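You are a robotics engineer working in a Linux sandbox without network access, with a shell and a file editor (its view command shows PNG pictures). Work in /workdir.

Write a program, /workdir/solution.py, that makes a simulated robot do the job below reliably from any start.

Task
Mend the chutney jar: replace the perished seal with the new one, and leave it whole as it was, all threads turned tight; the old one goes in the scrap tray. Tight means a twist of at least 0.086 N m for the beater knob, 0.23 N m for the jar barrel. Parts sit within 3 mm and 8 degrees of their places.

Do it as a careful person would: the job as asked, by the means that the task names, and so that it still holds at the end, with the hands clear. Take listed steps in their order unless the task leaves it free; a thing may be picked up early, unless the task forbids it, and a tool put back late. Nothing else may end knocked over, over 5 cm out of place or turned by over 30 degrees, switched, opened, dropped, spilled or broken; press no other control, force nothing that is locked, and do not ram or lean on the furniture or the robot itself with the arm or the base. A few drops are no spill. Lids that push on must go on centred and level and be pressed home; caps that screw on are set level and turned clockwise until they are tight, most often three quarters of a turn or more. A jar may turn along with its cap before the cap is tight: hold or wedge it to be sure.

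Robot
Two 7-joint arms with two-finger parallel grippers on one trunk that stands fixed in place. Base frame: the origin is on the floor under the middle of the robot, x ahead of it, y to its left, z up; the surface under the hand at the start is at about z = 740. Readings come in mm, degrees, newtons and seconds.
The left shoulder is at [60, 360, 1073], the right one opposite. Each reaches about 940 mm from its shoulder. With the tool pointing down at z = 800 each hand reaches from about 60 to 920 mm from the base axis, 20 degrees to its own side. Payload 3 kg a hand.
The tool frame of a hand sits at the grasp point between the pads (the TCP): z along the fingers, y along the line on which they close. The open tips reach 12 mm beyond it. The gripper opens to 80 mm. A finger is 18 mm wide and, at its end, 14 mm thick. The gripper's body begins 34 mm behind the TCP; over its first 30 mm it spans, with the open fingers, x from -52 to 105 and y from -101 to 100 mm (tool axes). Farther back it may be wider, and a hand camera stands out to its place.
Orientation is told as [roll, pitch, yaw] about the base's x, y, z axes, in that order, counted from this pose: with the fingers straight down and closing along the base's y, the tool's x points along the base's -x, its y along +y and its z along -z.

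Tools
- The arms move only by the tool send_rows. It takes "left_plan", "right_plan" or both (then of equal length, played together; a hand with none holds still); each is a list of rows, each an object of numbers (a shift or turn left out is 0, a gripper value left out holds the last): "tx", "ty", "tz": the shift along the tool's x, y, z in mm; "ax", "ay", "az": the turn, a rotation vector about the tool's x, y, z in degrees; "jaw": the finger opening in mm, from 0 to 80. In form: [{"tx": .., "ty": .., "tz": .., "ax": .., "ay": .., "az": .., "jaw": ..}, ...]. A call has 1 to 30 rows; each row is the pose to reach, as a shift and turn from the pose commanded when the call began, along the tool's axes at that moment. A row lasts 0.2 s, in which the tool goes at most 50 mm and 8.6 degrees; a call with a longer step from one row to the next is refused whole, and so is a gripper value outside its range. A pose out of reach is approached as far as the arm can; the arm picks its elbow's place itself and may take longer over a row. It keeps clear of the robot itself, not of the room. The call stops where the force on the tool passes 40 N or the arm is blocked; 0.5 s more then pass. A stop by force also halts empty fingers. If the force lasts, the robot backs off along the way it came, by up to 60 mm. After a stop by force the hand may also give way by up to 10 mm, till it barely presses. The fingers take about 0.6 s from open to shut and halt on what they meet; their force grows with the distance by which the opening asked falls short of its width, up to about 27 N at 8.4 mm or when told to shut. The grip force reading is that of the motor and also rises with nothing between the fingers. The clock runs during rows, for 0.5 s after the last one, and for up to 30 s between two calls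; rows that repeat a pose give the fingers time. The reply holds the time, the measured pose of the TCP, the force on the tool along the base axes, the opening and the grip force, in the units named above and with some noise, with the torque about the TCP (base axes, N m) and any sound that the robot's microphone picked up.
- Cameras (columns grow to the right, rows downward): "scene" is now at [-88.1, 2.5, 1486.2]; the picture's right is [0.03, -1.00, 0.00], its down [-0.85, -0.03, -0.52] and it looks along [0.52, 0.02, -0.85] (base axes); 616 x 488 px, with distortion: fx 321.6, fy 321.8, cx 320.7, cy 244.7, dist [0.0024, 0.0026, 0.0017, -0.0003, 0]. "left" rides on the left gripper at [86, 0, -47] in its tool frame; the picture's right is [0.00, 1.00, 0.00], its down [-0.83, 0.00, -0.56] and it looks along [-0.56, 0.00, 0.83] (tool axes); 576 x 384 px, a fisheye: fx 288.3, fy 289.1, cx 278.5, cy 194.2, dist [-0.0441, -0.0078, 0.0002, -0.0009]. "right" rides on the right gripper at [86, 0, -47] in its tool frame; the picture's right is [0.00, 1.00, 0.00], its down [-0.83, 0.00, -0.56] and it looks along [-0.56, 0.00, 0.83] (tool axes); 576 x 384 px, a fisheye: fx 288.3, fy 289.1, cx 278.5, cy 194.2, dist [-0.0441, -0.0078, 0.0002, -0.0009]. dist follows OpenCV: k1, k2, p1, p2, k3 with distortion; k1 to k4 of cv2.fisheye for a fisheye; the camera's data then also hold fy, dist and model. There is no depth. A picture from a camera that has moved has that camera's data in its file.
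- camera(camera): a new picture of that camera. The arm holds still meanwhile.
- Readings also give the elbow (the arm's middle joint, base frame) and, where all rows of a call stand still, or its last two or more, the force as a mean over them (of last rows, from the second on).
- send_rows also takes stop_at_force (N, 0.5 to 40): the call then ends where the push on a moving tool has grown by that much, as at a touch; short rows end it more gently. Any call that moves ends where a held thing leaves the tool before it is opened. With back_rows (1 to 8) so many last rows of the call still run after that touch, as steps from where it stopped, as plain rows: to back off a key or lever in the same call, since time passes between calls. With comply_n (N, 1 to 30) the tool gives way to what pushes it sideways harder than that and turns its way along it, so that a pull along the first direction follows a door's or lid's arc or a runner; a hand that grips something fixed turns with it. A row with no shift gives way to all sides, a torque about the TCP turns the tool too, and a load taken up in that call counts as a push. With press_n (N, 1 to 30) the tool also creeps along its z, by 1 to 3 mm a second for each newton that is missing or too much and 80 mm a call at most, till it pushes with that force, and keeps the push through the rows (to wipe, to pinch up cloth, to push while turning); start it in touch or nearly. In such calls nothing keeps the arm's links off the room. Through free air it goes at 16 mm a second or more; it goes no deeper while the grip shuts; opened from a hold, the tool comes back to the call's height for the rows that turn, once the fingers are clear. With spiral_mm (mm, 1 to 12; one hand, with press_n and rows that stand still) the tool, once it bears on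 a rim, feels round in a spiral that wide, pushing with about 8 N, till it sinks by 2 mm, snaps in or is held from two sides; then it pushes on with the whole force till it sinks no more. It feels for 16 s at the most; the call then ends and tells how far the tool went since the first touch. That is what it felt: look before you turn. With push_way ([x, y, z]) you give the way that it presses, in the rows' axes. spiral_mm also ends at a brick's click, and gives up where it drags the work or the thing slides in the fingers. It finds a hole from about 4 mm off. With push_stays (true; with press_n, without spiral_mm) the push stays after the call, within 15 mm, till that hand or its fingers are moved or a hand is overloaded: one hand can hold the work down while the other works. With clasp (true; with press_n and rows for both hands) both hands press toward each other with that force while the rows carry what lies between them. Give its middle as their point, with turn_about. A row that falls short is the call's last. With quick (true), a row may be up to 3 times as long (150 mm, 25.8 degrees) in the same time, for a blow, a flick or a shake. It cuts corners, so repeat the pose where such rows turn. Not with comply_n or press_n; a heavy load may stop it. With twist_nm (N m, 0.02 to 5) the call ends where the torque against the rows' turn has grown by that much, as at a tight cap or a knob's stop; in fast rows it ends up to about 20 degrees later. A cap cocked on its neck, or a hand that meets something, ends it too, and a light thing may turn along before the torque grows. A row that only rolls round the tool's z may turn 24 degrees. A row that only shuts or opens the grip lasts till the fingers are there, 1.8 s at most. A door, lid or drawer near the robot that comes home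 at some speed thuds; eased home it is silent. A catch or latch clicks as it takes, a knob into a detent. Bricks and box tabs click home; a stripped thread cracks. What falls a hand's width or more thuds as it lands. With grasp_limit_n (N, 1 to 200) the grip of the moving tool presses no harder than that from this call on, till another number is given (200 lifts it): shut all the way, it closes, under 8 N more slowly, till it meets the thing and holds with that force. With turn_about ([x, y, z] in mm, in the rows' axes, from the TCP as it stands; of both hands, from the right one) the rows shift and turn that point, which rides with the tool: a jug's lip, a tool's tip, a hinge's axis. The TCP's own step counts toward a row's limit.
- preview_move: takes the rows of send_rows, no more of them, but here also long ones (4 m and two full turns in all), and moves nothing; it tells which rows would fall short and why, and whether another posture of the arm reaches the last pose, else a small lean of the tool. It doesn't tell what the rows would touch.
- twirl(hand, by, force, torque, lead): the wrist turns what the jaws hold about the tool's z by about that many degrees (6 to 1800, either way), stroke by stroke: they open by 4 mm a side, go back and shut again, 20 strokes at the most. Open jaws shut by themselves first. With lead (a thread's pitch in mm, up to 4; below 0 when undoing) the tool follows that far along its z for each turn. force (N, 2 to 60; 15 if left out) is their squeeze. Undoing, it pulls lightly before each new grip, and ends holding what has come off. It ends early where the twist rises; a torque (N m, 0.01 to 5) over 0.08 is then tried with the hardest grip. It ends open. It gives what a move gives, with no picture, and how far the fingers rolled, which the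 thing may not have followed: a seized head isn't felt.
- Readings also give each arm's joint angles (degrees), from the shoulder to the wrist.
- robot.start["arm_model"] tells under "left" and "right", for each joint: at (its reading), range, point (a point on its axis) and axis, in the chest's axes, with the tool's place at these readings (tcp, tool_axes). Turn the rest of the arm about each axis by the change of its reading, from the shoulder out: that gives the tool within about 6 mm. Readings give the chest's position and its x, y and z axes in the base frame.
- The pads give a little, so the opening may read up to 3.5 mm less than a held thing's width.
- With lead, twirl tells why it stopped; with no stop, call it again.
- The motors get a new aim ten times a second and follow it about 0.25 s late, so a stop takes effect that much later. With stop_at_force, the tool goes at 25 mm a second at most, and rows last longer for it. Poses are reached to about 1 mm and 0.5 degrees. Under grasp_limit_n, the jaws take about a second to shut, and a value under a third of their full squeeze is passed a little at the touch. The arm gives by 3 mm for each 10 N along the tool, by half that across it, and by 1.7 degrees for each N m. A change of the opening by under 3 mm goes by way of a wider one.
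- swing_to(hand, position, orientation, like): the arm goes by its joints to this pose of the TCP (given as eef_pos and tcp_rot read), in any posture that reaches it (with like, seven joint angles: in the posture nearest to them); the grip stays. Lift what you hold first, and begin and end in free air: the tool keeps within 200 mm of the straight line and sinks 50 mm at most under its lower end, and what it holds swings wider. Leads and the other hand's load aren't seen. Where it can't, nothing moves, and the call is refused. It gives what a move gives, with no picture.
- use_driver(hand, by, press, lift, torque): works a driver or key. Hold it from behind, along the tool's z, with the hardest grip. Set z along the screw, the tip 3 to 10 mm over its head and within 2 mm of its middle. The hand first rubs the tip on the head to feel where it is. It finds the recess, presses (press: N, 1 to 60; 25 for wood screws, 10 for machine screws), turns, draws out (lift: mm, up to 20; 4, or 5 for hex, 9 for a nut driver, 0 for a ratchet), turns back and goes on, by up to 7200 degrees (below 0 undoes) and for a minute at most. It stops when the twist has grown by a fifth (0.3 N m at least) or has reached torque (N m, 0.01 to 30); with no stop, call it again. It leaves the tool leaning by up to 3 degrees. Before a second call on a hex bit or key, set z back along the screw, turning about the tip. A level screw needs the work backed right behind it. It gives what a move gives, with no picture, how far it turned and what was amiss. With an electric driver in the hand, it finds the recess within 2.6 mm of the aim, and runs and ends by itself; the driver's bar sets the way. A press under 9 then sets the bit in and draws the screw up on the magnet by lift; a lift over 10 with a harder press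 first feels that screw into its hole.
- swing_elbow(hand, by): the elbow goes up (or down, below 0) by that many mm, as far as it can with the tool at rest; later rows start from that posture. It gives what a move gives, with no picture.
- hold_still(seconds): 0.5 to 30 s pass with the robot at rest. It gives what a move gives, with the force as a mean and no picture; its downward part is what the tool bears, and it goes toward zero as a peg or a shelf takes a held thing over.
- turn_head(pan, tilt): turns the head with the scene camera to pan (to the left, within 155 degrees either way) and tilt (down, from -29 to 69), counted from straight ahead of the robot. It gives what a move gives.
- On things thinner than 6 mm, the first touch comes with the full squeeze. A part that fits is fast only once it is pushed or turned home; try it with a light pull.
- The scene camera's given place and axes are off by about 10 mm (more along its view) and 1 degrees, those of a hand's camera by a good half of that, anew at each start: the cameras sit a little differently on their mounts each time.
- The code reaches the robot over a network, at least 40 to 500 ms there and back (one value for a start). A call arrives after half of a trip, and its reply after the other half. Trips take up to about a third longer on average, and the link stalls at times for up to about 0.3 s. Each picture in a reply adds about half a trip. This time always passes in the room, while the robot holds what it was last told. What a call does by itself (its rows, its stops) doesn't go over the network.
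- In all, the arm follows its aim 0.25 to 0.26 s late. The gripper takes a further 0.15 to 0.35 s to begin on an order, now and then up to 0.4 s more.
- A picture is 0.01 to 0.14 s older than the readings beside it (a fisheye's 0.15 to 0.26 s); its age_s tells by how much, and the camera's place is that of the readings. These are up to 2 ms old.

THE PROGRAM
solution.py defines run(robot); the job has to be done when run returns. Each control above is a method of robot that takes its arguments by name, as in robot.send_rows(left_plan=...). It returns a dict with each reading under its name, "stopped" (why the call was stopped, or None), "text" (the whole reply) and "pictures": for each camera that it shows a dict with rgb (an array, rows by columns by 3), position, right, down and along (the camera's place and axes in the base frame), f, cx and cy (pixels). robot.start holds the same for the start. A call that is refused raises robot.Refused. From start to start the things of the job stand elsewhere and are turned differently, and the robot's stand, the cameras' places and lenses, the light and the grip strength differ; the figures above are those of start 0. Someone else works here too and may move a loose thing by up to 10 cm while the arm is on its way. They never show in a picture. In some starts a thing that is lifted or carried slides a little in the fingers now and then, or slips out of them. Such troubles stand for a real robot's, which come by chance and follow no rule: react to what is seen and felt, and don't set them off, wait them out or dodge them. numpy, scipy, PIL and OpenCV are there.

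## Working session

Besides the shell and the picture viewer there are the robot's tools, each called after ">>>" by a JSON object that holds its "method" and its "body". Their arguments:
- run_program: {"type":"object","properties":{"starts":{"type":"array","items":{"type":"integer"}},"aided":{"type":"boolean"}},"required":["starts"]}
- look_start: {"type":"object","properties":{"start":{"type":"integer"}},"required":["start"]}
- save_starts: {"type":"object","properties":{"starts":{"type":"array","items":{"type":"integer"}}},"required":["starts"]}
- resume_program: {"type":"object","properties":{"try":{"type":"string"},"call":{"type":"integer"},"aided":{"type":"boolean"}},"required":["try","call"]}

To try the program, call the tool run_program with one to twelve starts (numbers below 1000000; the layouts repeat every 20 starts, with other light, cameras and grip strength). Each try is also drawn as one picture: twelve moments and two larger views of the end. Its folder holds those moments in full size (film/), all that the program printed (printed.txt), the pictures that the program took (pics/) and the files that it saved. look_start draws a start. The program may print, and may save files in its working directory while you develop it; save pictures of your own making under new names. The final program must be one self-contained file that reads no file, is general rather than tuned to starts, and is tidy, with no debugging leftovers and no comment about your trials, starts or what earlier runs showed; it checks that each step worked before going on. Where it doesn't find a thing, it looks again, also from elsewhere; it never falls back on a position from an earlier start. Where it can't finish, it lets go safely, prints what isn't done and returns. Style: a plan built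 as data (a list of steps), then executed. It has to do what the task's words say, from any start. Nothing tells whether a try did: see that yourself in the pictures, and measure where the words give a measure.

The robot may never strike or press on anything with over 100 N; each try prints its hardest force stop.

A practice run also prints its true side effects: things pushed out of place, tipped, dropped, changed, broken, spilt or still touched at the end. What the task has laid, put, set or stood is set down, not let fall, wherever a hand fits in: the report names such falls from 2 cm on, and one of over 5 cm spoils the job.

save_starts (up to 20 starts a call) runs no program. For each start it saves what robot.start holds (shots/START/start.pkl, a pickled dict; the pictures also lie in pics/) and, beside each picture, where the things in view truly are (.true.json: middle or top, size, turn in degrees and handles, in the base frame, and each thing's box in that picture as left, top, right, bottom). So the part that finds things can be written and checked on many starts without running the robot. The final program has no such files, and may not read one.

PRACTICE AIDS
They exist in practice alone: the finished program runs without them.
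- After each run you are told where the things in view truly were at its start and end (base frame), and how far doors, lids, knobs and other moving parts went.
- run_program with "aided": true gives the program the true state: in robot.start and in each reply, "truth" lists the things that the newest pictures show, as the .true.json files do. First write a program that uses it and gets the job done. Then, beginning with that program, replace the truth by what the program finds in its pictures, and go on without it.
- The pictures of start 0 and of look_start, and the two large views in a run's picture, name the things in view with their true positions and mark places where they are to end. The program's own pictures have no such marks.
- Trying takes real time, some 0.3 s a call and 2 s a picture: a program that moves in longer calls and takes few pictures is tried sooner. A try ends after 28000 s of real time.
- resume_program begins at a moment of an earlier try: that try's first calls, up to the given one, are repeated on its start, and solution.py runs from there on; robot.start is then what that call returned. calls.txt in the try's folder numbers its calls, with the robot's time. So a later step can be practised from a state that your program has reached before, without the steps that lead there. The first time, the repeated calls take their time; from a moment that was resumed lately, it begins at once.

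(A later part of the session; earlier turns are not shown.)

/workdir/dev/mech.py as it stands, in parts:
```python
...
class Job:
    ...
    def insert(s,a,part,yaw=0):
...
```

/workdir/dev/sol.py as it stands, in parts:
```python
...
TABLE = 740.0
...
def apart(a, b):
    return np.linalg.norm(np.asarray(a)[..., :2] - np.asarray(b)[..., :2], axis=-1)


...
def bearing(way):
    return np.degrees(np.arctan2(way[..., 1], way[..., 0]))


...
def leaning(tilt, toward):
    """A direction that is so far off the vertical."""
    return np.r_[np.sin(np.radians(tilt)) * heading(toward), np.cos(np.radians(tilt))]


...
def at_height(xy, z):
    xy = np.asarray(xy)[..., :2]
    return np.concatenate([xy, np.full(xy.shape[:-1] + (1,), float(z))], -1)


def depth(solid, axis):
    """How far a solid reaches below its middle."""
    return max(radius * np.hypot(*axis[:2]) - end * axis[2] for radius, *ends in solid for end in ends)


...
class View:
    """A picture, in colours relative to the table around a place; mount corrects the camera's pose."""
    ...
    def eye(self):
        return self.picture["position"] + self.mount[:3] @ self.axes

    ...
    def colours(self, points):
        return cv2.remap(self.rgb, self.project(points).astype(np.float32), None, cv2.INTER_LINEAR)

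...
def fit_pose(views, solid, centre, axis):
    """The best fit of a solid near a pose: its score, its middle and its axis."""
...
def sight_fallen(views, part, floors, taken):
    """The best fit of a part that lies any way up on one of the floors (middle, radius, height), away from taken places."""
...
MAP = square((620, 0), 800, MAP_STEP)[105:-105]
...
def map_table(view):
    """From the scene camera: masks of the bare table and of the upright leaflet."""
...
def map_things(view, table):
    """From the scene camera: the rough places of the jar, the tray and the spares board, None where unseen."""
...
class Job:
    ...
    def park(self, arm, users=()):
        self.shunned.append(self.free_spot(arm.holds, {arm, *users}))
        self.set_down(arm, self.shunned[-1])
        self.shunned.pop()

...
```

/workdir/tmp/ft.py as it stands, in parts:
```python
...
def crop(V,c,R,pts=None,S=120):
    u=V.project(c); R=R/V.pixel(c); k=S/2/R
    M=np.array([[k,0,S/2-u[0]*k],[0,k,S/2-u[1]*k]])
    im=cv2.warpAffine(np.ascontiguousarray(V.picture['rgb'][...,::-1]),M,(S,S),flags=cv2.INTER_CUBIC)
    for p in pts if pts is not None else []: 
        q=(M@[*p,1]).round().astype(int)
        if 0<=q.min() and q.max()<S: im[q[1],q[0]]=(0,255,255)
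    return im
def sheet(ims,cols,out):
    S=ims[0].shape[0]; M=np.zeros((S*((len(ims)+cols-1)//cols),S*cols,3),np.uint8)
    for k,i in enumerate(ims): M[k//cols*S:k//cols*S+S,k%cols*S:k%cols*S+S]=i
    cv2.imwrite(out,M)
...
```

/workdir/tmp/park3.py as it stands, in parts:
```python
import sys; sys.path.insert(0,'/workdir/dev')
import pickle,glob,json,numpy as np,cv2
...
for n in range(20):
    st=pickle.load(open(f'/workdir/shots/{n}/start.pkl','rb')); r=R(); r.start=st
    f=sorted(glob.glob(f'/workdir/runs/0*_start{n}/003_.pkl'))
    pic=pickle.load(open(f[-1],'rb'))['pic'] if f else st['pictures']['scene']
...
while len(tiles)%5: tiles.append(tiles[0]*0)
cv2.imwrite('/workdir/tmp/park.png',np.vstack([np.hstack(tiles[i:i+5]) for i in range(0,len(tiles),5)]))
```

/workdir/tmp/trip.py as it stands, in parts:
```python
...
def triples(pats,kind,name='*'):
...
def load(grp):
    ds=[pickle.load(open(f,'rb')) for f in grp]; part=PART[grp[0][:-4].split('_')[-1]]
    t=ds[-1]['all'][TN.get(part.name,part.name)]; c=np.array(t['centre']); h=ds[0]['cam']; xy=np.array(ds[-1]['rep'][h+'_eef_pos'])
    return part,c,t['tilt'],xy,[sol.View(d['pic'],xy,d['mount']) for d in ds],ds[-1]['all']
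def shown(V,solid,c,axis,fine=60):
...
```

>>> {"method": "run_program", "body": {"starts": [0,3,7,8,13,15], "aided": true}}

```text
start 0: the program ran to its end; ended at 4838 s after 2430 calls; force stops 0; side effects: cj beater on the floor; picture: runs/037_start0/film.png
truly, at the start (base frame, mm): jar holder middle [465.0, -62.0, 754.0], turned -64.0 degrees; jar foot middle [460.0, -64.0, 790.0], turned -64.0 degrees; new seal middle [555.0, 230.0, 760.0], turned -116.0 degrees; jar barrel middle [465.0, -62.0, 822.0], turned -64.0 degrees; chutney jar lid middle [465.0, -62.0, 879.0], turned -64.0 degrees; scrap top [646.0, -69.0, 744.0], turned -49.0 degrees; chutney jar leaflet middle [834.0, 221.0, 873.0], turned -91.0 degrees; spares board middle [555.0, 230.0, 751.0], turned -116.0 degrees; scrap tray middle [646.0, -69.0, 751.0], turned -49.0 degrees
truly, at the end (base frame, mm): jar holder middle [464.0, -62.0, 754.0], turned -63.0 degrees; jar foot middle [459.0, -65.0, 790.0], turned -63.0 degrees; new seal middle [555.0, 230.0, 760.0], turned -116.0 degrees; nylon washer middle [464.0, -64.0, 800.0], turned -61.0 degrees; thrust washer middle [464.0, -63.0, 806.0], turned -63.0 degrees; beater knob middle [453.0, -240.0, 749.0], turned -167.0 degrees; jar barrel middle [625.0, -340.0, 784.0], turned 118.0 degrees; chutney jar lid middle [570.0, 65.0, 759.0], turned -143.0 degrees; scrap top [646.0, -69.0, 744.0], turned -49.0 degrees
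DROP kno|[.86.86.86.86.86.86.86.86]|the knob cannot be set upright|[.86.86.86.86.0]|DROP bea|[0.......................]|the beater is nowhere to be seen|[0...0...................]|the beater is nowhere to be seen|[...0..0.................]|the beater is nowhere to be seen|[....0...................]|the beater is nowhere to be seen|[.0......................]|the beater is nowhere to be seen|[.0......................]|the beater is nowhere to be seen|Not done: lift off the beater, lift off the thrust washer, lift off the nylon washer, scra ; real min 81

start 3: the program ran to its end; ended at 4463 s after 1870 calls; force stops 0; side effects: cj washer on the floor; picture: runs/037_start3/film.png
truly, at the start (base frame, mm): jar holder middle [650.0, -94.0, 754.0], turned -128.0 degrees; jar foot middle [646.0, -91.0, 790.0], turned -128.0 degrees; new seal middle [666.0, 204.0, 760.0], turned -108.0 degrees; jar barrel middle [650.0, -94.0, 822.0], turned -128.0 degrees; chutney jar lid middle [650.0, -94.0, 879.0], turned -128.0 degrees; scrap top [678.0, -320.0, 744.0], turned -79.0 degrees; scrap tray middle [678.0, -320.0, 751.0], turned -79.0 degrees; spares board middle [666.0, 204.0, 751.0], turned -108.0 degrees
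truly, at the end (base frame, mm): jar holder middle [650.0, -94.0, 754.0], turned -128.0 degrees; jar foot middle [645.0, -92.0, 790.0], turned -128.0 degrees; new seal middle [666.0, 204.0, 760.0], turned -108.0 degrees; nylon washer middle [649.0, -95.0, 800.0], turned -129.0 degrees; wire beater middle [517.0, -40.0, 746.0], turned -135.0 degrees; beater knob middle [528.0, -209.0, 749.0], turned 9.0 degrees; jar barrel middle [535.0, -408.0, 784.0], turned 64.0 degrees; chutney jar lid middle [568.0, 60.0, 759.0], turned 122.0 degrees; perished seal middle [649.0, -95.0, 792.0], turned -129.0 degrees; scrap top [678.0, -320.0, 744.0], turned -79.0 degrees; scrap tray middle [678.0, -320.0, 751.0], turned -79.0 degrees
DROP thr|[........180.............]|the thrust washer is nowhere to be seen|[...180..180.............]|the thrust washer is nowhere to be seen|[........180.............]|the thrust washer is nowhere to be seen|[........180.............]|the thrust washer is nowhere to be seen|[........180.............]|the thrust washer is nowhere to be seen|[........180.............]|the thrust washer is nowhere to be seen|Not done: lift off the thrust washer, lift off the nylon washer, scrap the perished seal,  ; real min 76

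start 7: the program ran to its end; ended at 2310 s after 1239 calls; force stops 1, the hardest at 40 N; side effects: cj beater on the floor; cj scrap was pushed out of place; cj scrap is still touched; picture: runs/037_start7/film.png
truly, at the start (base frame, mm): jar holder middle [701.0, 121.0, 754.0], turned -123.0 degrees; jar foot middle [697.0, 124.0, 790.0], turned -123.0 degrees; new seal middle [716.0, 377.0, 760.0], turned -82.0 degrees; jar barrel middle [701.0, 121.0, 822.0], turned -123.0 degrees; chutney jar lid middle [701.0, 121.0, 879.0], turned -123.0 degrees; scrap top [677.0, -134.0, 744.0], turned -71.0 degrees; scrap tray middle [677.0, -134.0, 751.0], turned -71.0 degrees; spares board middle [716.0, 377.0, 751.0], turned -82.0 degrees
truly, at the end (base frame, mm): jar holder middle [701.0, 121.0, 754.0], turned -123.0 degrees; jar foot middle [698.0, 123.0, 790.0], turned -123.0 degrees; new seal middle [540.0, -213.0, 744.0], turned 138.0 degrees; nylon washer middle [702.0, 121.0, 800.0], turned -123.0 degrees; thrust washer middle [701.0, 121.0, 806.0], turned -123.0 degrees; beater knob middle [577.0, -13.0, 749.0], turned 162.0 degrees; jar barrel middle [561.0, 507.0, 784.0], turned -144.0 degrees; chutney jar lid middle [581.0, 245.0, 759.0], turned -9.0 degrees; perished seal middle [702.0, 121.0, 792.0], turned -123.0 degrees; scrap top [408.0, -336.0, 1067.0], turned -154.0 degrees; scrap tray middle [408.0, -336.0, 1074.0], turned -154.0 degrees
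DROP bea|[....180.180]|the fingers missed the beater|[...180]|the right hand did not get through: stopped in row 3 (right hand): the force on the tool c|[....180.180]|the right hand did not get through: stopped in row 3 (right hand): the force on the tool c|[.....180.180]|the fingers missed the beater|[.....180.180]|the right hand did not get through: stopped in row 3 (right hand): the force on the tool c|[.....180.180]|the fingers missed the beater|Not done: lift off the beater, lift off the thrust washer, lift off the nylon washer, scra ; real min 37

start 8: the program ran to its end; ended at 2085 s after 968 calls; force stops 0; side effects: cj scrap was pushed out of place; cj worn was dropped, not set down; picture: runs/037_start8/film.png
truly, at the start (base frame, mm): jar holder middle [550.0, 73.0, 754.0], turned -109.0 degrees; jar foot middle [545.0, 74.0, 790.0], turned -109.0 degrees; new seal middle [570.0, 257.0, 760.0], turned -104.0 degrees; jar barrel middle [550.0, 73.0, 822.0], turned -109.0 degrees; chutney jar lid middle [550.0, 73.0, 879.0], turned -109.0 degrees; scrap top [608.0, -317.0, 744.0], turned -72.0 degrees; spares board middle [570.0, 257.0, 751.0], turned -104.0 degrees; scrap tray middle [608.0, -317.0, 751.0], turned -72.0 degrees; chutney jar leaflet middle [779.0, 261.0, 873.0], turned -81.0 degrees
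truly, at the end (base frame, mm): jar holder middle [550.0, 73.0, 754.0], turned -109.0 degrees; jar foot middle [546.0, 76.0, 790.0], turned -109.0 degrees; new seal middle [570.0, 257.0, 760.0], turned -104.0 degrees; nylon washer middle [676.0, -39.0, 743.0], turned 113.0 degrees; thrust washer middle [436.0, 8.0, 743.0], turned -23.0 degrees; wire beater middle [414.0, 126.0, 746.0], turned -122.0 degrees; beater knob middle [444.0, 208.0, 749.0], turned 9.0 degrees; jar barrel middle [727.0, -193.0, 784.0], turned 62.0 degrees; chutney jar lid middle [524.0, -82.0, 759.0], turned 131.0 degrees; perished seal middle [420.0, 57.0, 757.0], turned -50.0 degrees; scrap top [446.0, 63.0, 759.0], turned -51.0 degrees
DROP bea|[.0]|DROP thr|[....90.90.90.0]|the thrust washer cannot be set down here|DROP nyl|[.0]|the nylon washer slipped out of the right hand|[.0]|DROP per|[.139]|the fingers missed the perished seal|[.151]|the fingers missed the perished seal|[.180.180]|the fingers missed the perished seal|[.180.0]|the fingers missed the perished seal|[.0.165]|the fingers missed the perished seal|[.166]|the fingers missed the perished seal|Not done: scrap the perished seal, slide on the new seal ; real min 32

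start 13: the program ran to its end; ended at 1145 s after 652 calls; force stops 0; side effects: none; picture: runs/037_start13/film.png
truly, at the start (base frame, mm): jar holder middle [412.0, 97.0, 754.0], turned -132.0 degrees; jar foot middle [408.0, 100.0, 790.0], turned -132.0 degrees; new seal middle [523.0, 405.0, 760.0], turned -103.0 degrees; jar barrel middle [412.0, 97.0, 822.0], turned -132.0 degrees; chutney jar lid middle [412.0, 97.0, 879.0], turned -132.0 degrees; scrap top [566.0, -132.0, 744.0], turned -92.0 degrees; spares board middle [523.0, 405.0, 751.0], turned -103.0 degrees; chutney jar leaflet middle [794.0, 309.0, 873.0], turned -95.0 degrees; scrap tray middle [566.0, -132.0, 751.0], turned -92.0 degrees
truly, at the end (base frame, mm): jar holder middle [411.0, 97.0, 754.0], turned -131.0 degrees; jar foot middle [407.0, 99.0, 790.0], turned -131.0 degrees; new seal middle [411.0, 95.0, 792.0], turned -102.0 degrees; nylon washer middle [484.0, 208.0, 743.0], turned -131.0 degrees; thrust washer middle [588.0, 73.0, 743.0], turned -130.0 degrees; wire beater middle [638.0, -4.0, 746.0], turned 135.0 degrees; beater knob middle [400.0, 232.0, 751.0], turned -110.0 degrees; jar barrel middle [733.0, -203.0, 784.0], turned 26.0 degrees; chutney jar lid middle [413.0, -93.0, 759.0], turned 117.0 degrees; perished seal middle [563.0, -132.0, 748.0], turned -129.0 degrees; scrap top [566.0, -132.0, 744.0], turned -92.0 degrees; scrap tray middle [566.0, -132.0, 751.0], turned -92.0 degrees; spares board middle [522.0, 405.0, 751.0], turned -103.0 degrees; chutney jar leaflet middle [802.0, 306.0, 873.0], turned -93.0 degrees
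DROP kno|[..108.108.90.86.86]|DROP bea|[.180.179.0]|DROP nyl|[.0]|The jar is mended. ; real min 20

start 15: the program ran to its end; ended at 5088 s after 1930 calls; force stops 0; side effects: none; picture: runs/037_start15/film.png
truly, at the start (base frame, mm): jar holder middle [473.0, -5.0, 754.0], turned -150.0 degrees; jar foot middle [471.0, -1.0, 790.0], turned -150.0 degrees; new seal middle [605.0, 246.0, 760.0], turned -111.0 degrees; jar barrel middle [473.0, -5.0, 822.0], turned -150.0 degrees; chutney jar lid middle [473.0, -5.0, 879.0], turned -150.0 degrees; scrap top [592.0, -271.0, 744.0], turned -81.0 degrees; scrap tray middle [592.0, -271.0, 751.0], turned -81.0 degrees; spares board middle [605.0, 246.0, 751.0], turned -111.0 degrees; chutney jar leaflet middle [843.0, 121.0, 873.0], turned -76.0 degrees
truly, at the end (base frame, mm): jar holder middle [473.0, -5.0, 754.0], turned -150.0 degrees; jar foot middle [470.0, -1.0, 790.0], turned -150.0 degrees; new seal middle [605.0, 246.0, 760.0], turned -111.0 degrees; nylon washer middle [472.0, -5.0, 800.0], turned -149.0 degrees; thrust washer middle [472.0, -5.0, 806.0], turned -149.0 degrees; wire beater middle [472.0, -5.0, 815.0], turned -149.0 degrees; beater knob middle [792.0, -132.0, 749.0], turned -12.0 degrees; jar barrel middle [729.0, -179.0, 784.0], turned 25.0 degrees; chutney jar lid middle [463.0, 180.0, 759.0], turned 100.0 degrees; perished seal middle [472.0, -5.0, 792.0], turned -149.0 degrees; scrap top [592.0, -271.0, 744.0], turned -81.0 degrees; scrap tray middle [592.0, -271.0, 751.0], turned -81.0 degrees
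DROP kno|[...180.....180..........]|the knob is nowhere to be seen|[...180.....180..........]|the knob is nowhere to be seen|[...180.....180..........]|the knob is nowhere to be seen|[...180.....180..........]|the knob is nowhere to be seen|[180...180..180..........]|the knob is nowhere to be seen|[180.....180...180.......]|the knob is nowhere to be seen|Not done: unscrew the knob, lift off the beater, lift off the thrust washer, lift off the  ; real min 101
```

```bash
cd /workdir; for s in 0 13; do echo == $s; ./lt 037 $s 125 | grep -v " 130 score" | head -22; done
```

```text
== 0
167 r [488.4,-16.3,895.4] r [0.1,41.7,33.5] F [0.7,-0.5,0.2] w 33.4 0.1 e [322,-272,1247] heard=thud
 TOPPLED knob from [489. -16.] jar [464. -64.] -> [455.0, 155.0, 751.0] 86
>>> DROP kno
  knob 16 score 0.48 [455. 155. 750.] tilt 157 to -1 true [455. 155. 751.] 86
  knob 16 score 0.49 [450. 152. 752.] tilt 33 to 154 true [449. 152. 751.] 86
  knob 16 score 0.72 [550. 479. 751.] tilt 89 to -35 true [548. 481. 751.] 86
  knob 16 score 0.52 [546. 479. 752.] tilt 30 to 149 true [545. 479. 751.] 86
  knob 16 score 0.55 [552. 473. 751.] tilt 85 to 58 true [550. 471. 751.] 86
  knob 16 score 0.50 [547. 480. 752.] tilt 29 to 148 true [547. 480. 751.] 86
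  knob 16 score 0.55 [550. 480. 750.] tilt 85 to 60 true [548. 478. 751.] 86
  knob 16 score 0.50 [548. 481. 752.] tilt 29 to 149 true [547. 481. 751.] 86
>>> the knob cannot be set upright
  knob 16 score 0.56 [551. 472. 751.] tilt 86 to 58 true [550. 470. 751.] 86
  knob 16 score 0.51 [548. 481. 752.] tilt 29 to 150 true [547. 481. 751.] 86
  knob 16 score 0.69 [547. 479. 751.] tilt 88 to -122 true [547. 481. 751.] 86
  knob 16 score 0.54 [547. 480. 751.] tilt 87 to -167 true [548. 481. 751.] 86
  knob 16 score 0.74 [543. 479. 750.] tilt 176 to 109 true [543. 479. 749.] 0
670 r [494.9,55.8,890.0] r [-0.4,45.6,40.5] F [-0.1,-0.1,-0.1] w 33.3 0.0 e [311,-176,1182] heard=thud
671 r [495.0,55.4,890.2] r [0.0,0.0,41.0] F [0.3,0.2,-0.6] w 33.3 0.0 e [237,-256,1328] heard=thud,thud
 TOPPLED beater from [495. 56.] jar [463. -64.] -> [360.0, -4.0, 6.0] 0
>>> DROP bea
  beater 16 score 0.02 [737. 23. 750.] tilt 108 to 178 true [360. -4. 6.] 0
== 13
179 r [457.4,9.4,895.0] r [-0.2,73.9,46.0] F [-0.8,0.3,0.5] w 33.3 0.1 e [305,-144,1072] heard=thud
 TOPPLED knob from [457. 10.] jar [411. 95.] -> [566.0, 150.0, 752.0] 108
>>> DROP kno
  knob 16 score 0.43 [565. 150. 751.] tilt 124 to 129 true [566. 150. 752.] 108
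  knob 16 score 0.44 [568. 184. 752.] tilt 19 to -123 true [569. 184. 752.] 108
  knob 16 score 0.44 [567. 186. 752.] tilt 21 to 34 true [567. 185. 751.] 90
  knob 16 score 0.60 [567. 187. 752.] tilt 84 to 20 true [565. 186. 751.] 86
  knob 16 score 0.41 [568. 183. 751.] tilt 173 to 10 true [567. 184. 751.] 86
383 r [514.4,-1.1,889.2] r [-0.1,62.1,29.1] F [-0.7,1.2,-1.0] w 21.6 25.8 e [333,-179,1086]
384 r [514.6,-1.0,889.2] r [-0.1,62.0,29.0] F [0.4,-0.4,-0.3] w 33.4 0.0 e [333,-179,1086] heard=thud
 TOPPLED beater from [515. 0.] jar [412. 95.] -> [479.0, -79.0, 745.0] 180
>>> DROP bea
  beater 16 score 0.63 [479. -79. 747.] tilt 177 to 113 true [479. -79. 745.] 180
  beater 16 score 0.52 [571. 184. 748.] tilt 177 to -149 true [572. 184. 746.] 179
468 l [572.3,184.7,786.0] r [-0.2,49.7,-19.0] F [0.3,-0.3,-1.2] w 17.0 26.4 e [369,330,1172] STOP row 10 the arm was blocked
  beater 16 score 0.59 [590. 179. 744.] tilt 177 to -157 true [590. 179. 746.] 0
545 r [404.9,25.1,890.1] r [0.1,48.4,37.0] F [0.2,-0.5,0.6] w 38.2 0.1 e [296,-226,1259] heard=thud
 TOPPLED nylon washer from [406. 25.] jar [411. 95.] -> [305.0, -41.0, 743.0] 0
>>> DROP nyl
  nylon washer 16 score 0.83 [305. -42. 743.] tilt 177 to 42 true [305. -41. 743.] 0
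```

```bash
cd /workdir && echo == 7; ./lt 037 7 125 | head -24; echo == 8; ./lt 037 8 125 | head -44; echo == 15; ./lt 037 15 125 | head -9; grep -h TOPPLED runs/037_start*/log.txt
```

```text
== 7
187 l [564.1,138.9,889.5] r [-0.2,50.3,-15.3] F [0.0,-0.1,-0.6] w 33.3 0.0 e [339,293,1228] heard=thud
188 l [564.3,139.4,889.9] r [0.0,0.1,-15.3] F [0.3,0.5,0.3] w 33.3 0.1 e [225,318,1353] heard=thud
 TOPPLED beater from [565. 139.] jar [702. 121.] -> [675.0, 239.0, 5.0] 180
>>> DROP bea
  beater 130 score 0.16 [659. 128. 767.] tilt 125 to 160 true [675. 239. 5.] 180
  beater 130 score 0.16 [677. 157. 766.] tilt 94 to 128 true [675. 239. 5.] 180
  beater 130 score 0.14 [ 657. -185. 758.] tilt 123 to -83 true [675. 239. 5.] 180
  beater 130 score 0.23 [718. 378. 761.] tilt 174 to 51 true [675. 239. 5.] 180
  beater 16 score 0.50 [717. 377. 760.] tilt 5 to 139 true [675. 239. 5.] 180
  beater 130 score 0.87 [ 541. -212. 746.] tilt 171 to 45 true [675. 239. 5.] 180
  beater 16 score 0.78 [ 541. -212. 745.] tilt 170 to 41 true [675. 239. 5.] 180
344 r {stop_: 5} [672.7,-122.2,774.3] r [0.2,-0.2,-2.8] F [-0.7,-0.7,1.5] w 53.9 0.1 e [328,-281,1245] STOP row 26 
>>> the fingers missed the beater
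  beater 130 score 0.17 [ 629. -102. 754.] tilt 38 to -39 true [675. 239. 5.] 180
  beater 130 score 0.09 [699. 76. 764.] tilt 90 to -98 true [675. 239. 5.] 180
  beater 130 score 0.78 [ 540. -212. 746.] tilt 11 to 81 true [675. 239. 5.] 180
  beater 16 score 0.78 [ 541. -212. 745.] tilt 170 to 46 true [675. 239. 5.] 180
458 r {stop_: 5} [673.6,-121.9,756.3] r [-0.1,0.0,72.0] F [0.2,0.0,0.7] w 54.0 0.1 e [335,-283,1234] STOP row 3 
>>> row 3 (right hand): the force on the tool changed by as much as was asked; the commanded pose now lies on the row's line,
  beater 130 score 0.18 [ 628. -102. 754.] tilt 41 to -39 true [675. 239. 5.] 180
  beater 130 score 0.12 [ 727. -161. 760.] tilt 105 to -163 true [675. 239. 5.] 180
  beater 130 score 0.10 [ 680. -130. 751.] tilt 49 to -164 true [675. 239. 5.] 180
  beater 130 score 0.87 [ 540. -212. 745.] tilt 177 to 3 true [675. 239. 5.] 180
  beater 16 score 0.79 [ 541. -212. 745.] tilt 11 to -141 true [675. 239. 5.] 180
== 8
187 r [534.4,-89.8,890.4] r [-0.5,61.3,38.2] F [0.5,0.0,-0.3] w 33.3 0.1 e [344,-231,1174] heard=thud
 TOPPLED beater from [534. -90.] jar [552. 74.] -> [428.0, -42.0, 746.0] 0
>>> DROP bea
  beater 130 score 0.56 [428. -41. 745.] tilt 160 to 132 true [428. -42. 746.] 0
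  beater 16 score 0.56 [429. -41. 744.] tilt 172 to 59 true [428. -42. 746.] 0
260 r [512.5,-95.2,890.7] r [0.0,46.3,41.9] F [0.2,0.2,-0.2] w 35.1 0.1 e [308,-269,1263] heard=thud
 TOPPLED thrust washer from [513. -95.] jar [551. 74.] -> [351.0, -102.0, 751.0] 90
>>> DROP thr
  thrust washer 130 score 0.12 [540. 30. 765.] tilt 54 to 104 true [ 351. -102. 751.] 90
  thrust washer 130 score 0.09 [552. 105. 767.] tilt 108 to 100 true [ 351. -102. 751.] 90
  thrust washer 130 score 0.12 [518. 123. 759.] tilt 127 to -46 true [ 351. -102. 751.] 90
  thrust washer 130 score 0.45 [ 352. -102. 751.] tilt 85 to -43 true [ 351. -102. 751.] 90
  thrust washer 16 score 0.49 [ 352. -102. 752.] tilt 87 to -43 true [ 351. -102. 751.] 90
  thrust washer 130 score 0.44 [436. 8. 751.] tilt 93 to -157 true [435. 7. 751.] 90
  thrust washer 16 score 0.44 [435. 8. 751.] tilt 90 to -158 true [435. 7. 751.] 90
  thrust washer 130 score 0.42 [541. 554. 751.] tilt 89 to 22 true [541. 554. 751.] 90
  thrust washer 16 score 0.46 [541. 554. 751.] tilt 90 to -158 true [541. 554. 751.] 90
  thrust washer 130 score 0.78 [545. 558. 743.] tilt 1 to 102 true [544. 557. 743.] 0
  thrust washer 16 score 0.83 [545. 558. 743.] tilt 178 to -46 true [544. 557. 743.] 0
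457 r {stop_: 5} [549.4,-112.1,770.5] r [0.0,0.2,0.0] F [-0.6,1.0,-0.4] w 22.3 26.1 e [289,-299,1295] STOP row 17 
>>> the thrust washer cannot be set down here
481 r [511.5,-153.6,890.0] r [0.0,37.4,23.5] F [-0.1,0.5,0.1] w 38.9 0.0 e [282,-318,1309] heard=thud
 TOPPLED nylon washer from [ 512. -153.] jar [551. 74.] -> [465.0, -176.0, 743.0] 0
>>> DROP nyl
  nylon washer 130 score 0.91 [ 466. -175. 744.] tilt 2 to 42 true [ 465. -176. 743.] 0
  nylon washer 16 score 0.80 [ 466. -175. 743.] tilt 3 to -158 true [ 465. -176. 743.] 0
535 r {stop_: 5} [456.5,-183.7,764.2] r [0.1,0.1,0.3] F [-0.1,-0.4,-0.4] w 0.0 18.7 e [251,-305,1333] STOP row 17 the held th
>>> the nylon washer slipped out of the right hand
  nylon washer 130 score 0.90 [ 457. -185. 744.] tilt 4 to -143 true [ 456. -186. 743.] 0
  nylon washer 16 score 0.82 [ 457. -185. 743.] tilt 3 to -115 true [ 456. -186. 743.] 0
609 r [610.6,-328.9,914.1] r [0.0,53.2,17.6] F [0.1,0.0,-0.3] w 31.2 0.0 e [345,-327,1230] heard=thud
 TOPPLED perished seal from [ 611. -329.] jar [551. 75.] -> [560.0, -348.0, 750.0] 139
>>> DROP per
  perished seal 130 score 0.48 [ 561. -347. 750.] tilt 141 to 24 true [ 560. -348. 750.] 139
  perished seal 16 score 0.61 [ 561. -348. 749.] tilt 142 to 26 true [ 560. -348. 750.] 139
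651 r {stop_: 5} [559.6,-346.9,774.3] r [0.0,-0.1,26.3] F [-0.9,1.1,0.7] w 33.9 0.2 e [272,-359,1318] STOP row 19 
652 r {stop_: 3} [559.6,-347.0,774.3] r [0.1,-0.1,26.3] F [-0.4,0.6,0.1] w 33.9 0.1 e [274,-361,1321] STOP row 2 
>>> the fingers missed the perished seal
  perished seal 130 score 0.66 [ 561. -347. 748.] tilt 28 to -153 true [ 560. -348. 749.] 151
  perished seal 16 score 0.68 [ 561. -347. 748.] tilt 29 to -154 true [ 560. -348. 749.] 151
692 r {stop_: 5} [559.7,-346.9,774.2] r [-0.1,-0.2,-154.0] F [0.4,-0.1,1.7] w 34.1 0.8 e [271,-403,1317] STOP row 18 
693 r {stop_: 3} [559.7,-347.0,774.2] r [-0.1,-0.2,-154.0] F [0.3,1.4,1.8] w 34.1 0.0 e [271,-403,1317] STOP row 3 
>>> the fingers missed the perished seal
  perished seal 130 score 0.72 [ 561. -347. 744.] tilt 177 to -105 true [ 561. -347. 744.] 180
== 15
160 r [462.3,-98.4,894.7] r [0.1,74.2,32.3] F [-0.3,-0.9,0.3] w 33.9 0.1 e [350,-263,1182] heard=thud
 TOPPLED knob from [462. -98.] jar [472. -4.] -> [792.0, -132.0, 749.0] 180
>>> DROP kno
  knob 130 score 0.18 [465. 24. 752.] tilt 42 to -76 true [ 792. -132. 749.] 180
  knob 130 score 0.05 [455. -21. 761.] tilt 30 to 86 true [ 792. -132. 749.] 180
  knob 130 score 0.08 [474. 16. 770.] tilt 35 to -11 true [ 792. -132. 749.] 180
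  knob 130 score 0.18 [ 618. -221. 756.] tilt 44 to -160 true [ 792. -132. 749.] 180
  knob 130 score 0.09 [303. 73. 752.] tilt 84 to -7 true [ 792. -132. 749.] 180
  knob 130 score 0.06 [ 301. -184. 752.] tilt 13 to -56 true [ 792. -132. 749.] 180
   TOPPLED knob from [489. -16.] jar [464. -64.] -> [455.0, 155.0, 751.0] 86
   TOPPLED beater from [495.  56.] jar [463. -64.] -> [360.0, -4.0, 6.0] 0
   TOPPLED knob from [457.  10.] jar [411.  95.] -> [566.0, 150.0, 752.0] 108
   TOPPLED beater from [515.   0.] jar [412.  95.] -> [479.0, -79.0, 745.0] 180
   TOPPLED nylon washer from [406.  25.] jar [411.  95.] -> [305.0, -41.0, 743.0] 0
   TOPPLED knob from [462. -98.] jar [472.  -4.] -> [792.0, -132.0, 749.0] 180
   TOPPLED thrust washer from [552. -89.] jar [649. -96.] -> [362.0, -272.0, 3.0] 180
   TOPPLED beater from [565. 139.] jar [702. 121.] -> [675.0, 239.0, 5.0] 180
   TOPPLED beater from [534. -90.] jar [552.  74.] -> [428.0, -42.0, 746.0] 0
   TOPPLED thrust washer from [513. -95.] jar [551.  74.] -> [351.0, -102.0, 751.0] 90
   TOPPLED nylon washer from [ 512. -153.] jar [551.  74.] -> [465.0, -176.0, 743.0] 0
   TOPPLED perished seal from [ 611. -329.] jar [551.  75.] -> [560.0, -348.0, 750.0] 139
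```

```bash
cd /workdir && cat > tmp/t7.py <<'E'
from trip import *
ims=[]; n=0
for grp in triples(['037'],'near','knob'):
    part,c,tilt,xy,views,_=load(grp)
    if 'start15' in grp[0] or 'start0' in grp[0] and int(grp[0].split('/')[-1][:3])>330: continue
    s,p,a=sol.sight_fallen(views,part,[(c[:2],10,740)],[(0,0)])
    print(grp[0][-28:-14],tilt,round(np.degrees(np.arccos(a[2]))),round(s,2),end=' | ')
    for V in views: ims.append(crop(V,c,20,None,S=160))
sheet(ims[:27],9,'tmp/a.png')
E
python3 tmp/t7.py; echo; n=$(grep -n "^693 " runs/037_start8/log.txt | cut -d: -f1); ./lg 037 8 $((n+30)),$((n+125)) 130 | grep -E "STOP|>>>|search|INSP|w [12][0-9.]* 2" | head -30
```

```text
037_start0/209 86 157 0.48 | 037_start0/243 86 32 0.49 | 037_start0/277 86 89 0.72 | 037_start0/311 86 30 0.52 | 37_start13/212 108 125 0.43 | 37_start13/246 108 19 0.45 | 37_start13/279 90 23 0.44 | 37_start13/312 86 84 0.6 | 37_start13/345 86 178 0.4 | 
   INSPECT perished seal 130 score 0.72 [ 561. -347.  744.] tilt 177 to -105 true [ 561. -347.  744.] 180
   INSPECT perished seal 16 score 0.70 [ 562. -347.  744.] tilt 2 to 68 true [ 561. -347.  744.] 180
737  r {stop_: 3} [561.5,-346.8,756.4] r [0.2,0.0,111.9] F [0.2,0.5,1.2] w 33.7 0.1 STOP row 6 
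739  r  [561.4,-346.5,757.4] r [0.3,0.0,111.9] F [-0.4,-0.1,0.4] w 21.4 25.9
740  r {stop_: 8} [561.4,-347.1,854.8] r [0.3,0.0,111.9] F [0.2,-0.1,-0.7] w 21.4 25.6
741  r  [404.4,54.9,855.9] r [0.3,0.1,111.9] F [-0.3,-0.4,-1.0] w 21.4 26.3
742  r {stop_: 5} [403.8,56.5,777.0] r [-0.3,0.1,111.7] F [-0.1,-0.5,0.1] w 21.4 26.1 STOP row 18 
   INSPECT perished seal 130 score 0.56 [392.  51. 745.] tilt 2 to -53 true [392.  50. 744.] 180
   INSPECT perished seal 16 score 0.56 [392.  50. 744.] tilt 1 to -128 true [392.  50. 744.] 180
   search 8 [392.18  49.76 740.  ] 0.75
772  r {stop_: 5} [391.8,50.2,779.8] r [0.1,0.0,60.1] F [0.1,0.2,0.7] w 34.1 0.5 STOP row 7 
>>>   the fingers missed the perished seal
   INSPECT perished seal 130 score 0.74 [392.  50. 744.] tilt 2 to 94 true [392.  50. 744.] 180
```

View /workdir/tmp/a.png

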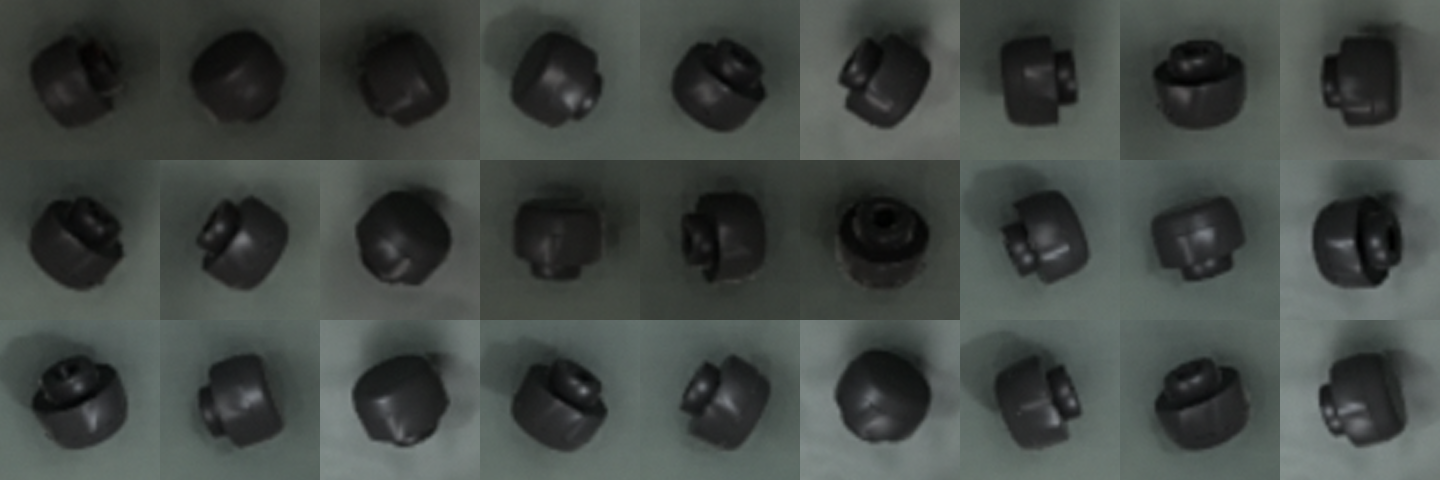

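```bash
cd /workdir && cat > tmp/t8.py <<'E'
from trip import *
from sol import *
import pickle,os
D=[]
for grp in list(triples(['037','035','034'],'near','knob')):
    if 'start15' in grp[0]: continue
    part,c,tilt,xy,views,_=load(grp); D.append((tilt,c,views))
D=D[:7]+D[12:]
solid=eval(sys.argv[1]); ims=[]
for tilt,c,views in D:
    H=[]
    for t in (0,45,90,135,180):
        for to in range(0,360,30) if t==90 else range(0,360,90) if t%180 else [0]:
            a=leaning(t,to); p=at_height(c,740+depth(solid,a))+np.r_[2.5*a[:2],0]
            s,p,a=fit_pose(views,solid,p,a); H.append((s,np.degrees(np.arccos(a[2])),bearing(a),p,a))
    H.sort(key=lambda h:-h[0]); b=H[0]; o=next((h for h in H if h[4]@b[4]<0.85),b)
    print(tilt,'%.2f t%.0f (%.2f t%.0f)'%(b[0],b[1],o[0],o[1]),end=' | ',flush=True)
    for V in views[:2]: ims.append(crop(V,c,20,shown(V,solid,b[3],b[4],40),S=140))
sheet(ims,10,sys.argv[2])
E
python3 tmp/t8.py "((10.8,-6.1,6.3),(7.2,-11.4,-6.1),(3,-11.4,-6.1))" tmp/a.png > tmp/o0.txt & cd /workdir; python3 tmp/t8.py "((10.9,-6,4.8),(6.6,-11.4,-6),(9,0,6.6))" tmp/b.png > tmp/o1.txt; wait; cat tmp/o0.txt; echo; echo; cat tmp/o1.txt
```

```text
180 0.74 t178 (0.33 t32) | 86 0.66 t91 (0.21 t176) | 0 0.58 t175 (0.49 t2) | 86 0.46 t164 (0.45 t87) | 86 0.60 t85 (0.49 t32) | 86 0.72 t89 (0.33 t65) | 86 0.58 t86 (0.52 t30) | 86 0.58 t86 (0.51 t29) | 86 0.69 t87 (0.50 t19) | 86 0.54 t88 (0.53 t31) | 0 0.74 t176 (0.67 t5) | 108 0.49 t108 (0.40 t60) | 108 0.59 t106 (0.45 t19) | 90 0.49 t90 (0.44 t23) | 86 0.60 t84 (0.47 t175) | 86 0.61 t81 (0.41 t173) | 

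180 0.65 t179 (0.44 t28) | 86 0.61 t90 (0.33 t18) | 0 0.77 t2 (0.63 t167) | 86 0.55 t21 (0.54 t21) | 86 0.66 t86 (0.63 t15) | 86 0.72 t89 (0.43 t20) | 86 0.71 t85 (0.65 t26) | 86 0.72 t85 (0.67 t14) | 86 0.78 t86 (0.61 t13) | 86 0.72 t26 (0.66 t14) | 0 0.90 t6 (0.71 t172) | 108 0.61 t109 (0.47 t11) | 108 0.63 t107 (0.56 t13) | 90 0.59 t30 (0.57 t160) | 86 0.68 t86 (0.61 t22) | 86 0.63 t86 (0.47 t175) | 
```

View /workdir/tmp/a.png

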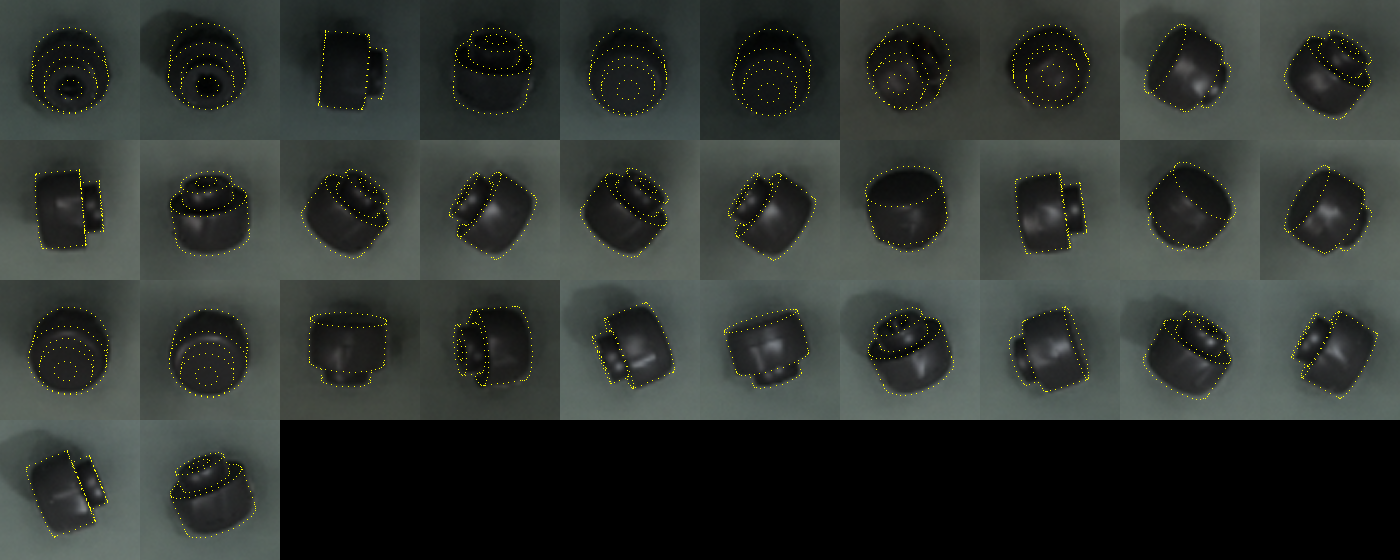

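```bash
cd /workdir && grep -E "^46[6-9] |^470 " runs/037_start13/log.txt | sed 's/ t [0-9.]* p / /' | cut -c1-230; python3 - <<'E'
import glob,pickle
last=None
for f in sorted(glob.glob('/workdir/runs/037_start13/*.pkl'),key=lambda f:int(f.split('/')[-1].split('_')[0])):
    d=pickle.load(open(f,'rb')); t=[x for x in d.get('truth') or [] if 'leaflet' in x['name']]
    if t and t[0]['centre']!=last: last=t[0]['centre']; print(f.split('/')[-1],last,t[0].get('size'),t[0]['yaw'])
E
grep -E "knob (16|130) score 0.[2-9]|knob 16 " runs/037_start15/log.txt | head -6; n=$(grep -n "knob 16 " runs/037_start15/log.txt | head -1 | cut -d: -f1); ./lg 037 15 $((n-9)),$n 110
```

```text
466  l  [568.2,185.9,757.4] r [0.2,-30.4,-19.4] F [0.5,0.5,4.6] Tz 0.0 w 16.9 26.2 e [282,193,1247] j [46,45,-35,136,-38,-33,46]
467  l {stop_: 8} [566.6,186.4,785.3] r [0.4,-30.2,-19.5] F [0.0,-1.1,-0.3] Tz -0.02 w 17.0 25.9 e [268,212,1278] j [46,39,-35,138,-40,-30,46]
468  l  [572.3,184.7,786.0] r [-0.2,49.7,-19.0] F [0.3,-0.3,-1.2] Tz 0.0 w 17.0 26.4 e [369,330,1172] STOP row 10 the arm was blocked j [-1,59,27,78,-19,99,12] left wrist leant on something,up to 11 N
469  l {stop_: 5} [571.6,185.2,762.7] r [-0.1,49.7,-18.9] F [-0.2,-1.1,-0.1] Tz -0.01 w 17.0 26.4 e [375,322,1161] j [0,61,26,77,-19,98,12] left wrist leant on something,up to 11 N
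470  l {stop_: 2.5} [573.3,185.3,762.9] r [-0.1,49.6,-18.9] F [-0.4,-0.5,-0.3] Tz -0.02 w 17.0 25.7 e [374,325,1156] STOP row 4  j [0,62,26,76,-19,98,12] left wrist leant on something,up to 5 N
009_.pkl [794.0, 309.0, 873.0] [420.0, 193.0, 265.0] -95.0
476_far_beater.pkl [802.0, 306.0, 873.0] [420.0, 193.0, 265.0] -93.0
   INSPECT knob 130 score 0.31 [ 618. -220.  754.] tilt 40 to -115 true [ 792. -132.  749.] 180
   INSPECT knob 16 score 0.16 [ 617. -220.  753.] tilt 24 to -108 true [ 792. -132.  749.] 180
   INSPECT knob 130 score 0.26 [ 792. -138.  752.] tilt 20 to 169 true [ 792. -132.  749.] 180
   INSPECT knob 16 score 0.28 [ 792. -131.  747.] tilt 175 to -89 true [ 792. -132.  749.] 180
   INSPECT knob 130 score 0.21 [467.  24. 753.] tilt 51 to -100 true [ 792. -132.  749.] 180
   INSPECT knob 16 score 0.04 [490.   5. 769.] tilt 10 to 97 true [ 792. -132.  749.] 180
281  r  [650.3,-306.5,890.8] r [0.0,-0.1,130.5] F [0.3,1.0,-0.2] w 79.9 0.1
282  r  [617.5,-218.5,856.1] r [0.1,0.1,-49.4] F [0.7,-0.5,0.3] w 79.9 0.1
283 camera right near_knob
284  r  [617.5,-218.5,856.1] r [0.1,0.1,-49.4] F [-1.2,0.7,-0.6] w 79.9 0.0
285  r  [617.3,-218.5,856.4] r [-0.2,0.0,40.5] F [0.6,-0.3,-0.1] w 79.9 0.0
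286 camera right near_knob
287  r  [617.3,-218.5,856.3] r [-0.2,0.0,40.5] F [-0.7,1.2,-0.2] w 79.9 0.0
288  r  [617.4,-218.5,856.5] r [0.0,0.2,130.4] F [0.3,0.0,0.2] w 79.9 0.1
289 camera right near_knob
   INSPECT knob 16 score 0.16 [ 617. -220.  753.] tilt 24 to -108 true [ 792. -132.  749.] 180
```

```bash
cd /workdir && cat > tmp/leaf.py <<'E'
import sys; sys.path.insert(0,'/workdir/dev')
import pickle,glob,json,numpy as np,cv2
from sol import *
tiles=[]
for n in range(20):
    f=sorted(glob.glob(f'/workdir/runs/0*_start{n}/003_.pkl'))
    pic=pickle.load(open(f[-1],'rb'))['pic'] if f else None
    if pic is None or pic['rgb'].shape[1]!=616: pic=pickle.load(open(f'/workdir/shots/{n}/start.pkl','rb'))['pictures']['scene']
    v=View(pic,(640,0)); table,leaf=map_table(v); jar,tray,board=map_things(v,table)
    img=np.ascontiguousarray((v.colours(at_height(MAP,TABLE))[...,::-1]*70).clip(0,255).astype(np.uint8))
    hull=cv2.fillConvexPoly(np.zeros(table.shape,np.uint8),cv2.convexHull(np.argwhere(table)[:,::-1].astype(np.int32)),1)>0
    blob=hull&~table
    for p,r in ((jar,85),(jar+(jar-v.eye[:2])*0.2,75),(tray,90),(board,80)): blob&=apart(MAP,p)>r
    blob=ndimage.binary_opening(blob,iterations=5)
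    lab,c=ndimage.label(blob); size=np.bincount(lab.ravel()); size[0]=0; blob=lab==size.argmax()
    for m,col in ((leaf,(0,255,0)),(blob,(0,0,255))): img[m&~ndimage.binary_erosion(m)]=col
    t=np.ascontiguousarray(img[::-1,::-1][20:165,20:290]); cv2.putText(t,str(n),(5,20),0,0.6,(255,255,0)); tiles.append(t)
cv2.imwrite('/workdir/tmp/park.png',np.vstack([np.hstack(tiles[i:i+5]) for i in range(0,20,5)]))
E
python3 tmp/leaf.py
```

```text
(no output)
```

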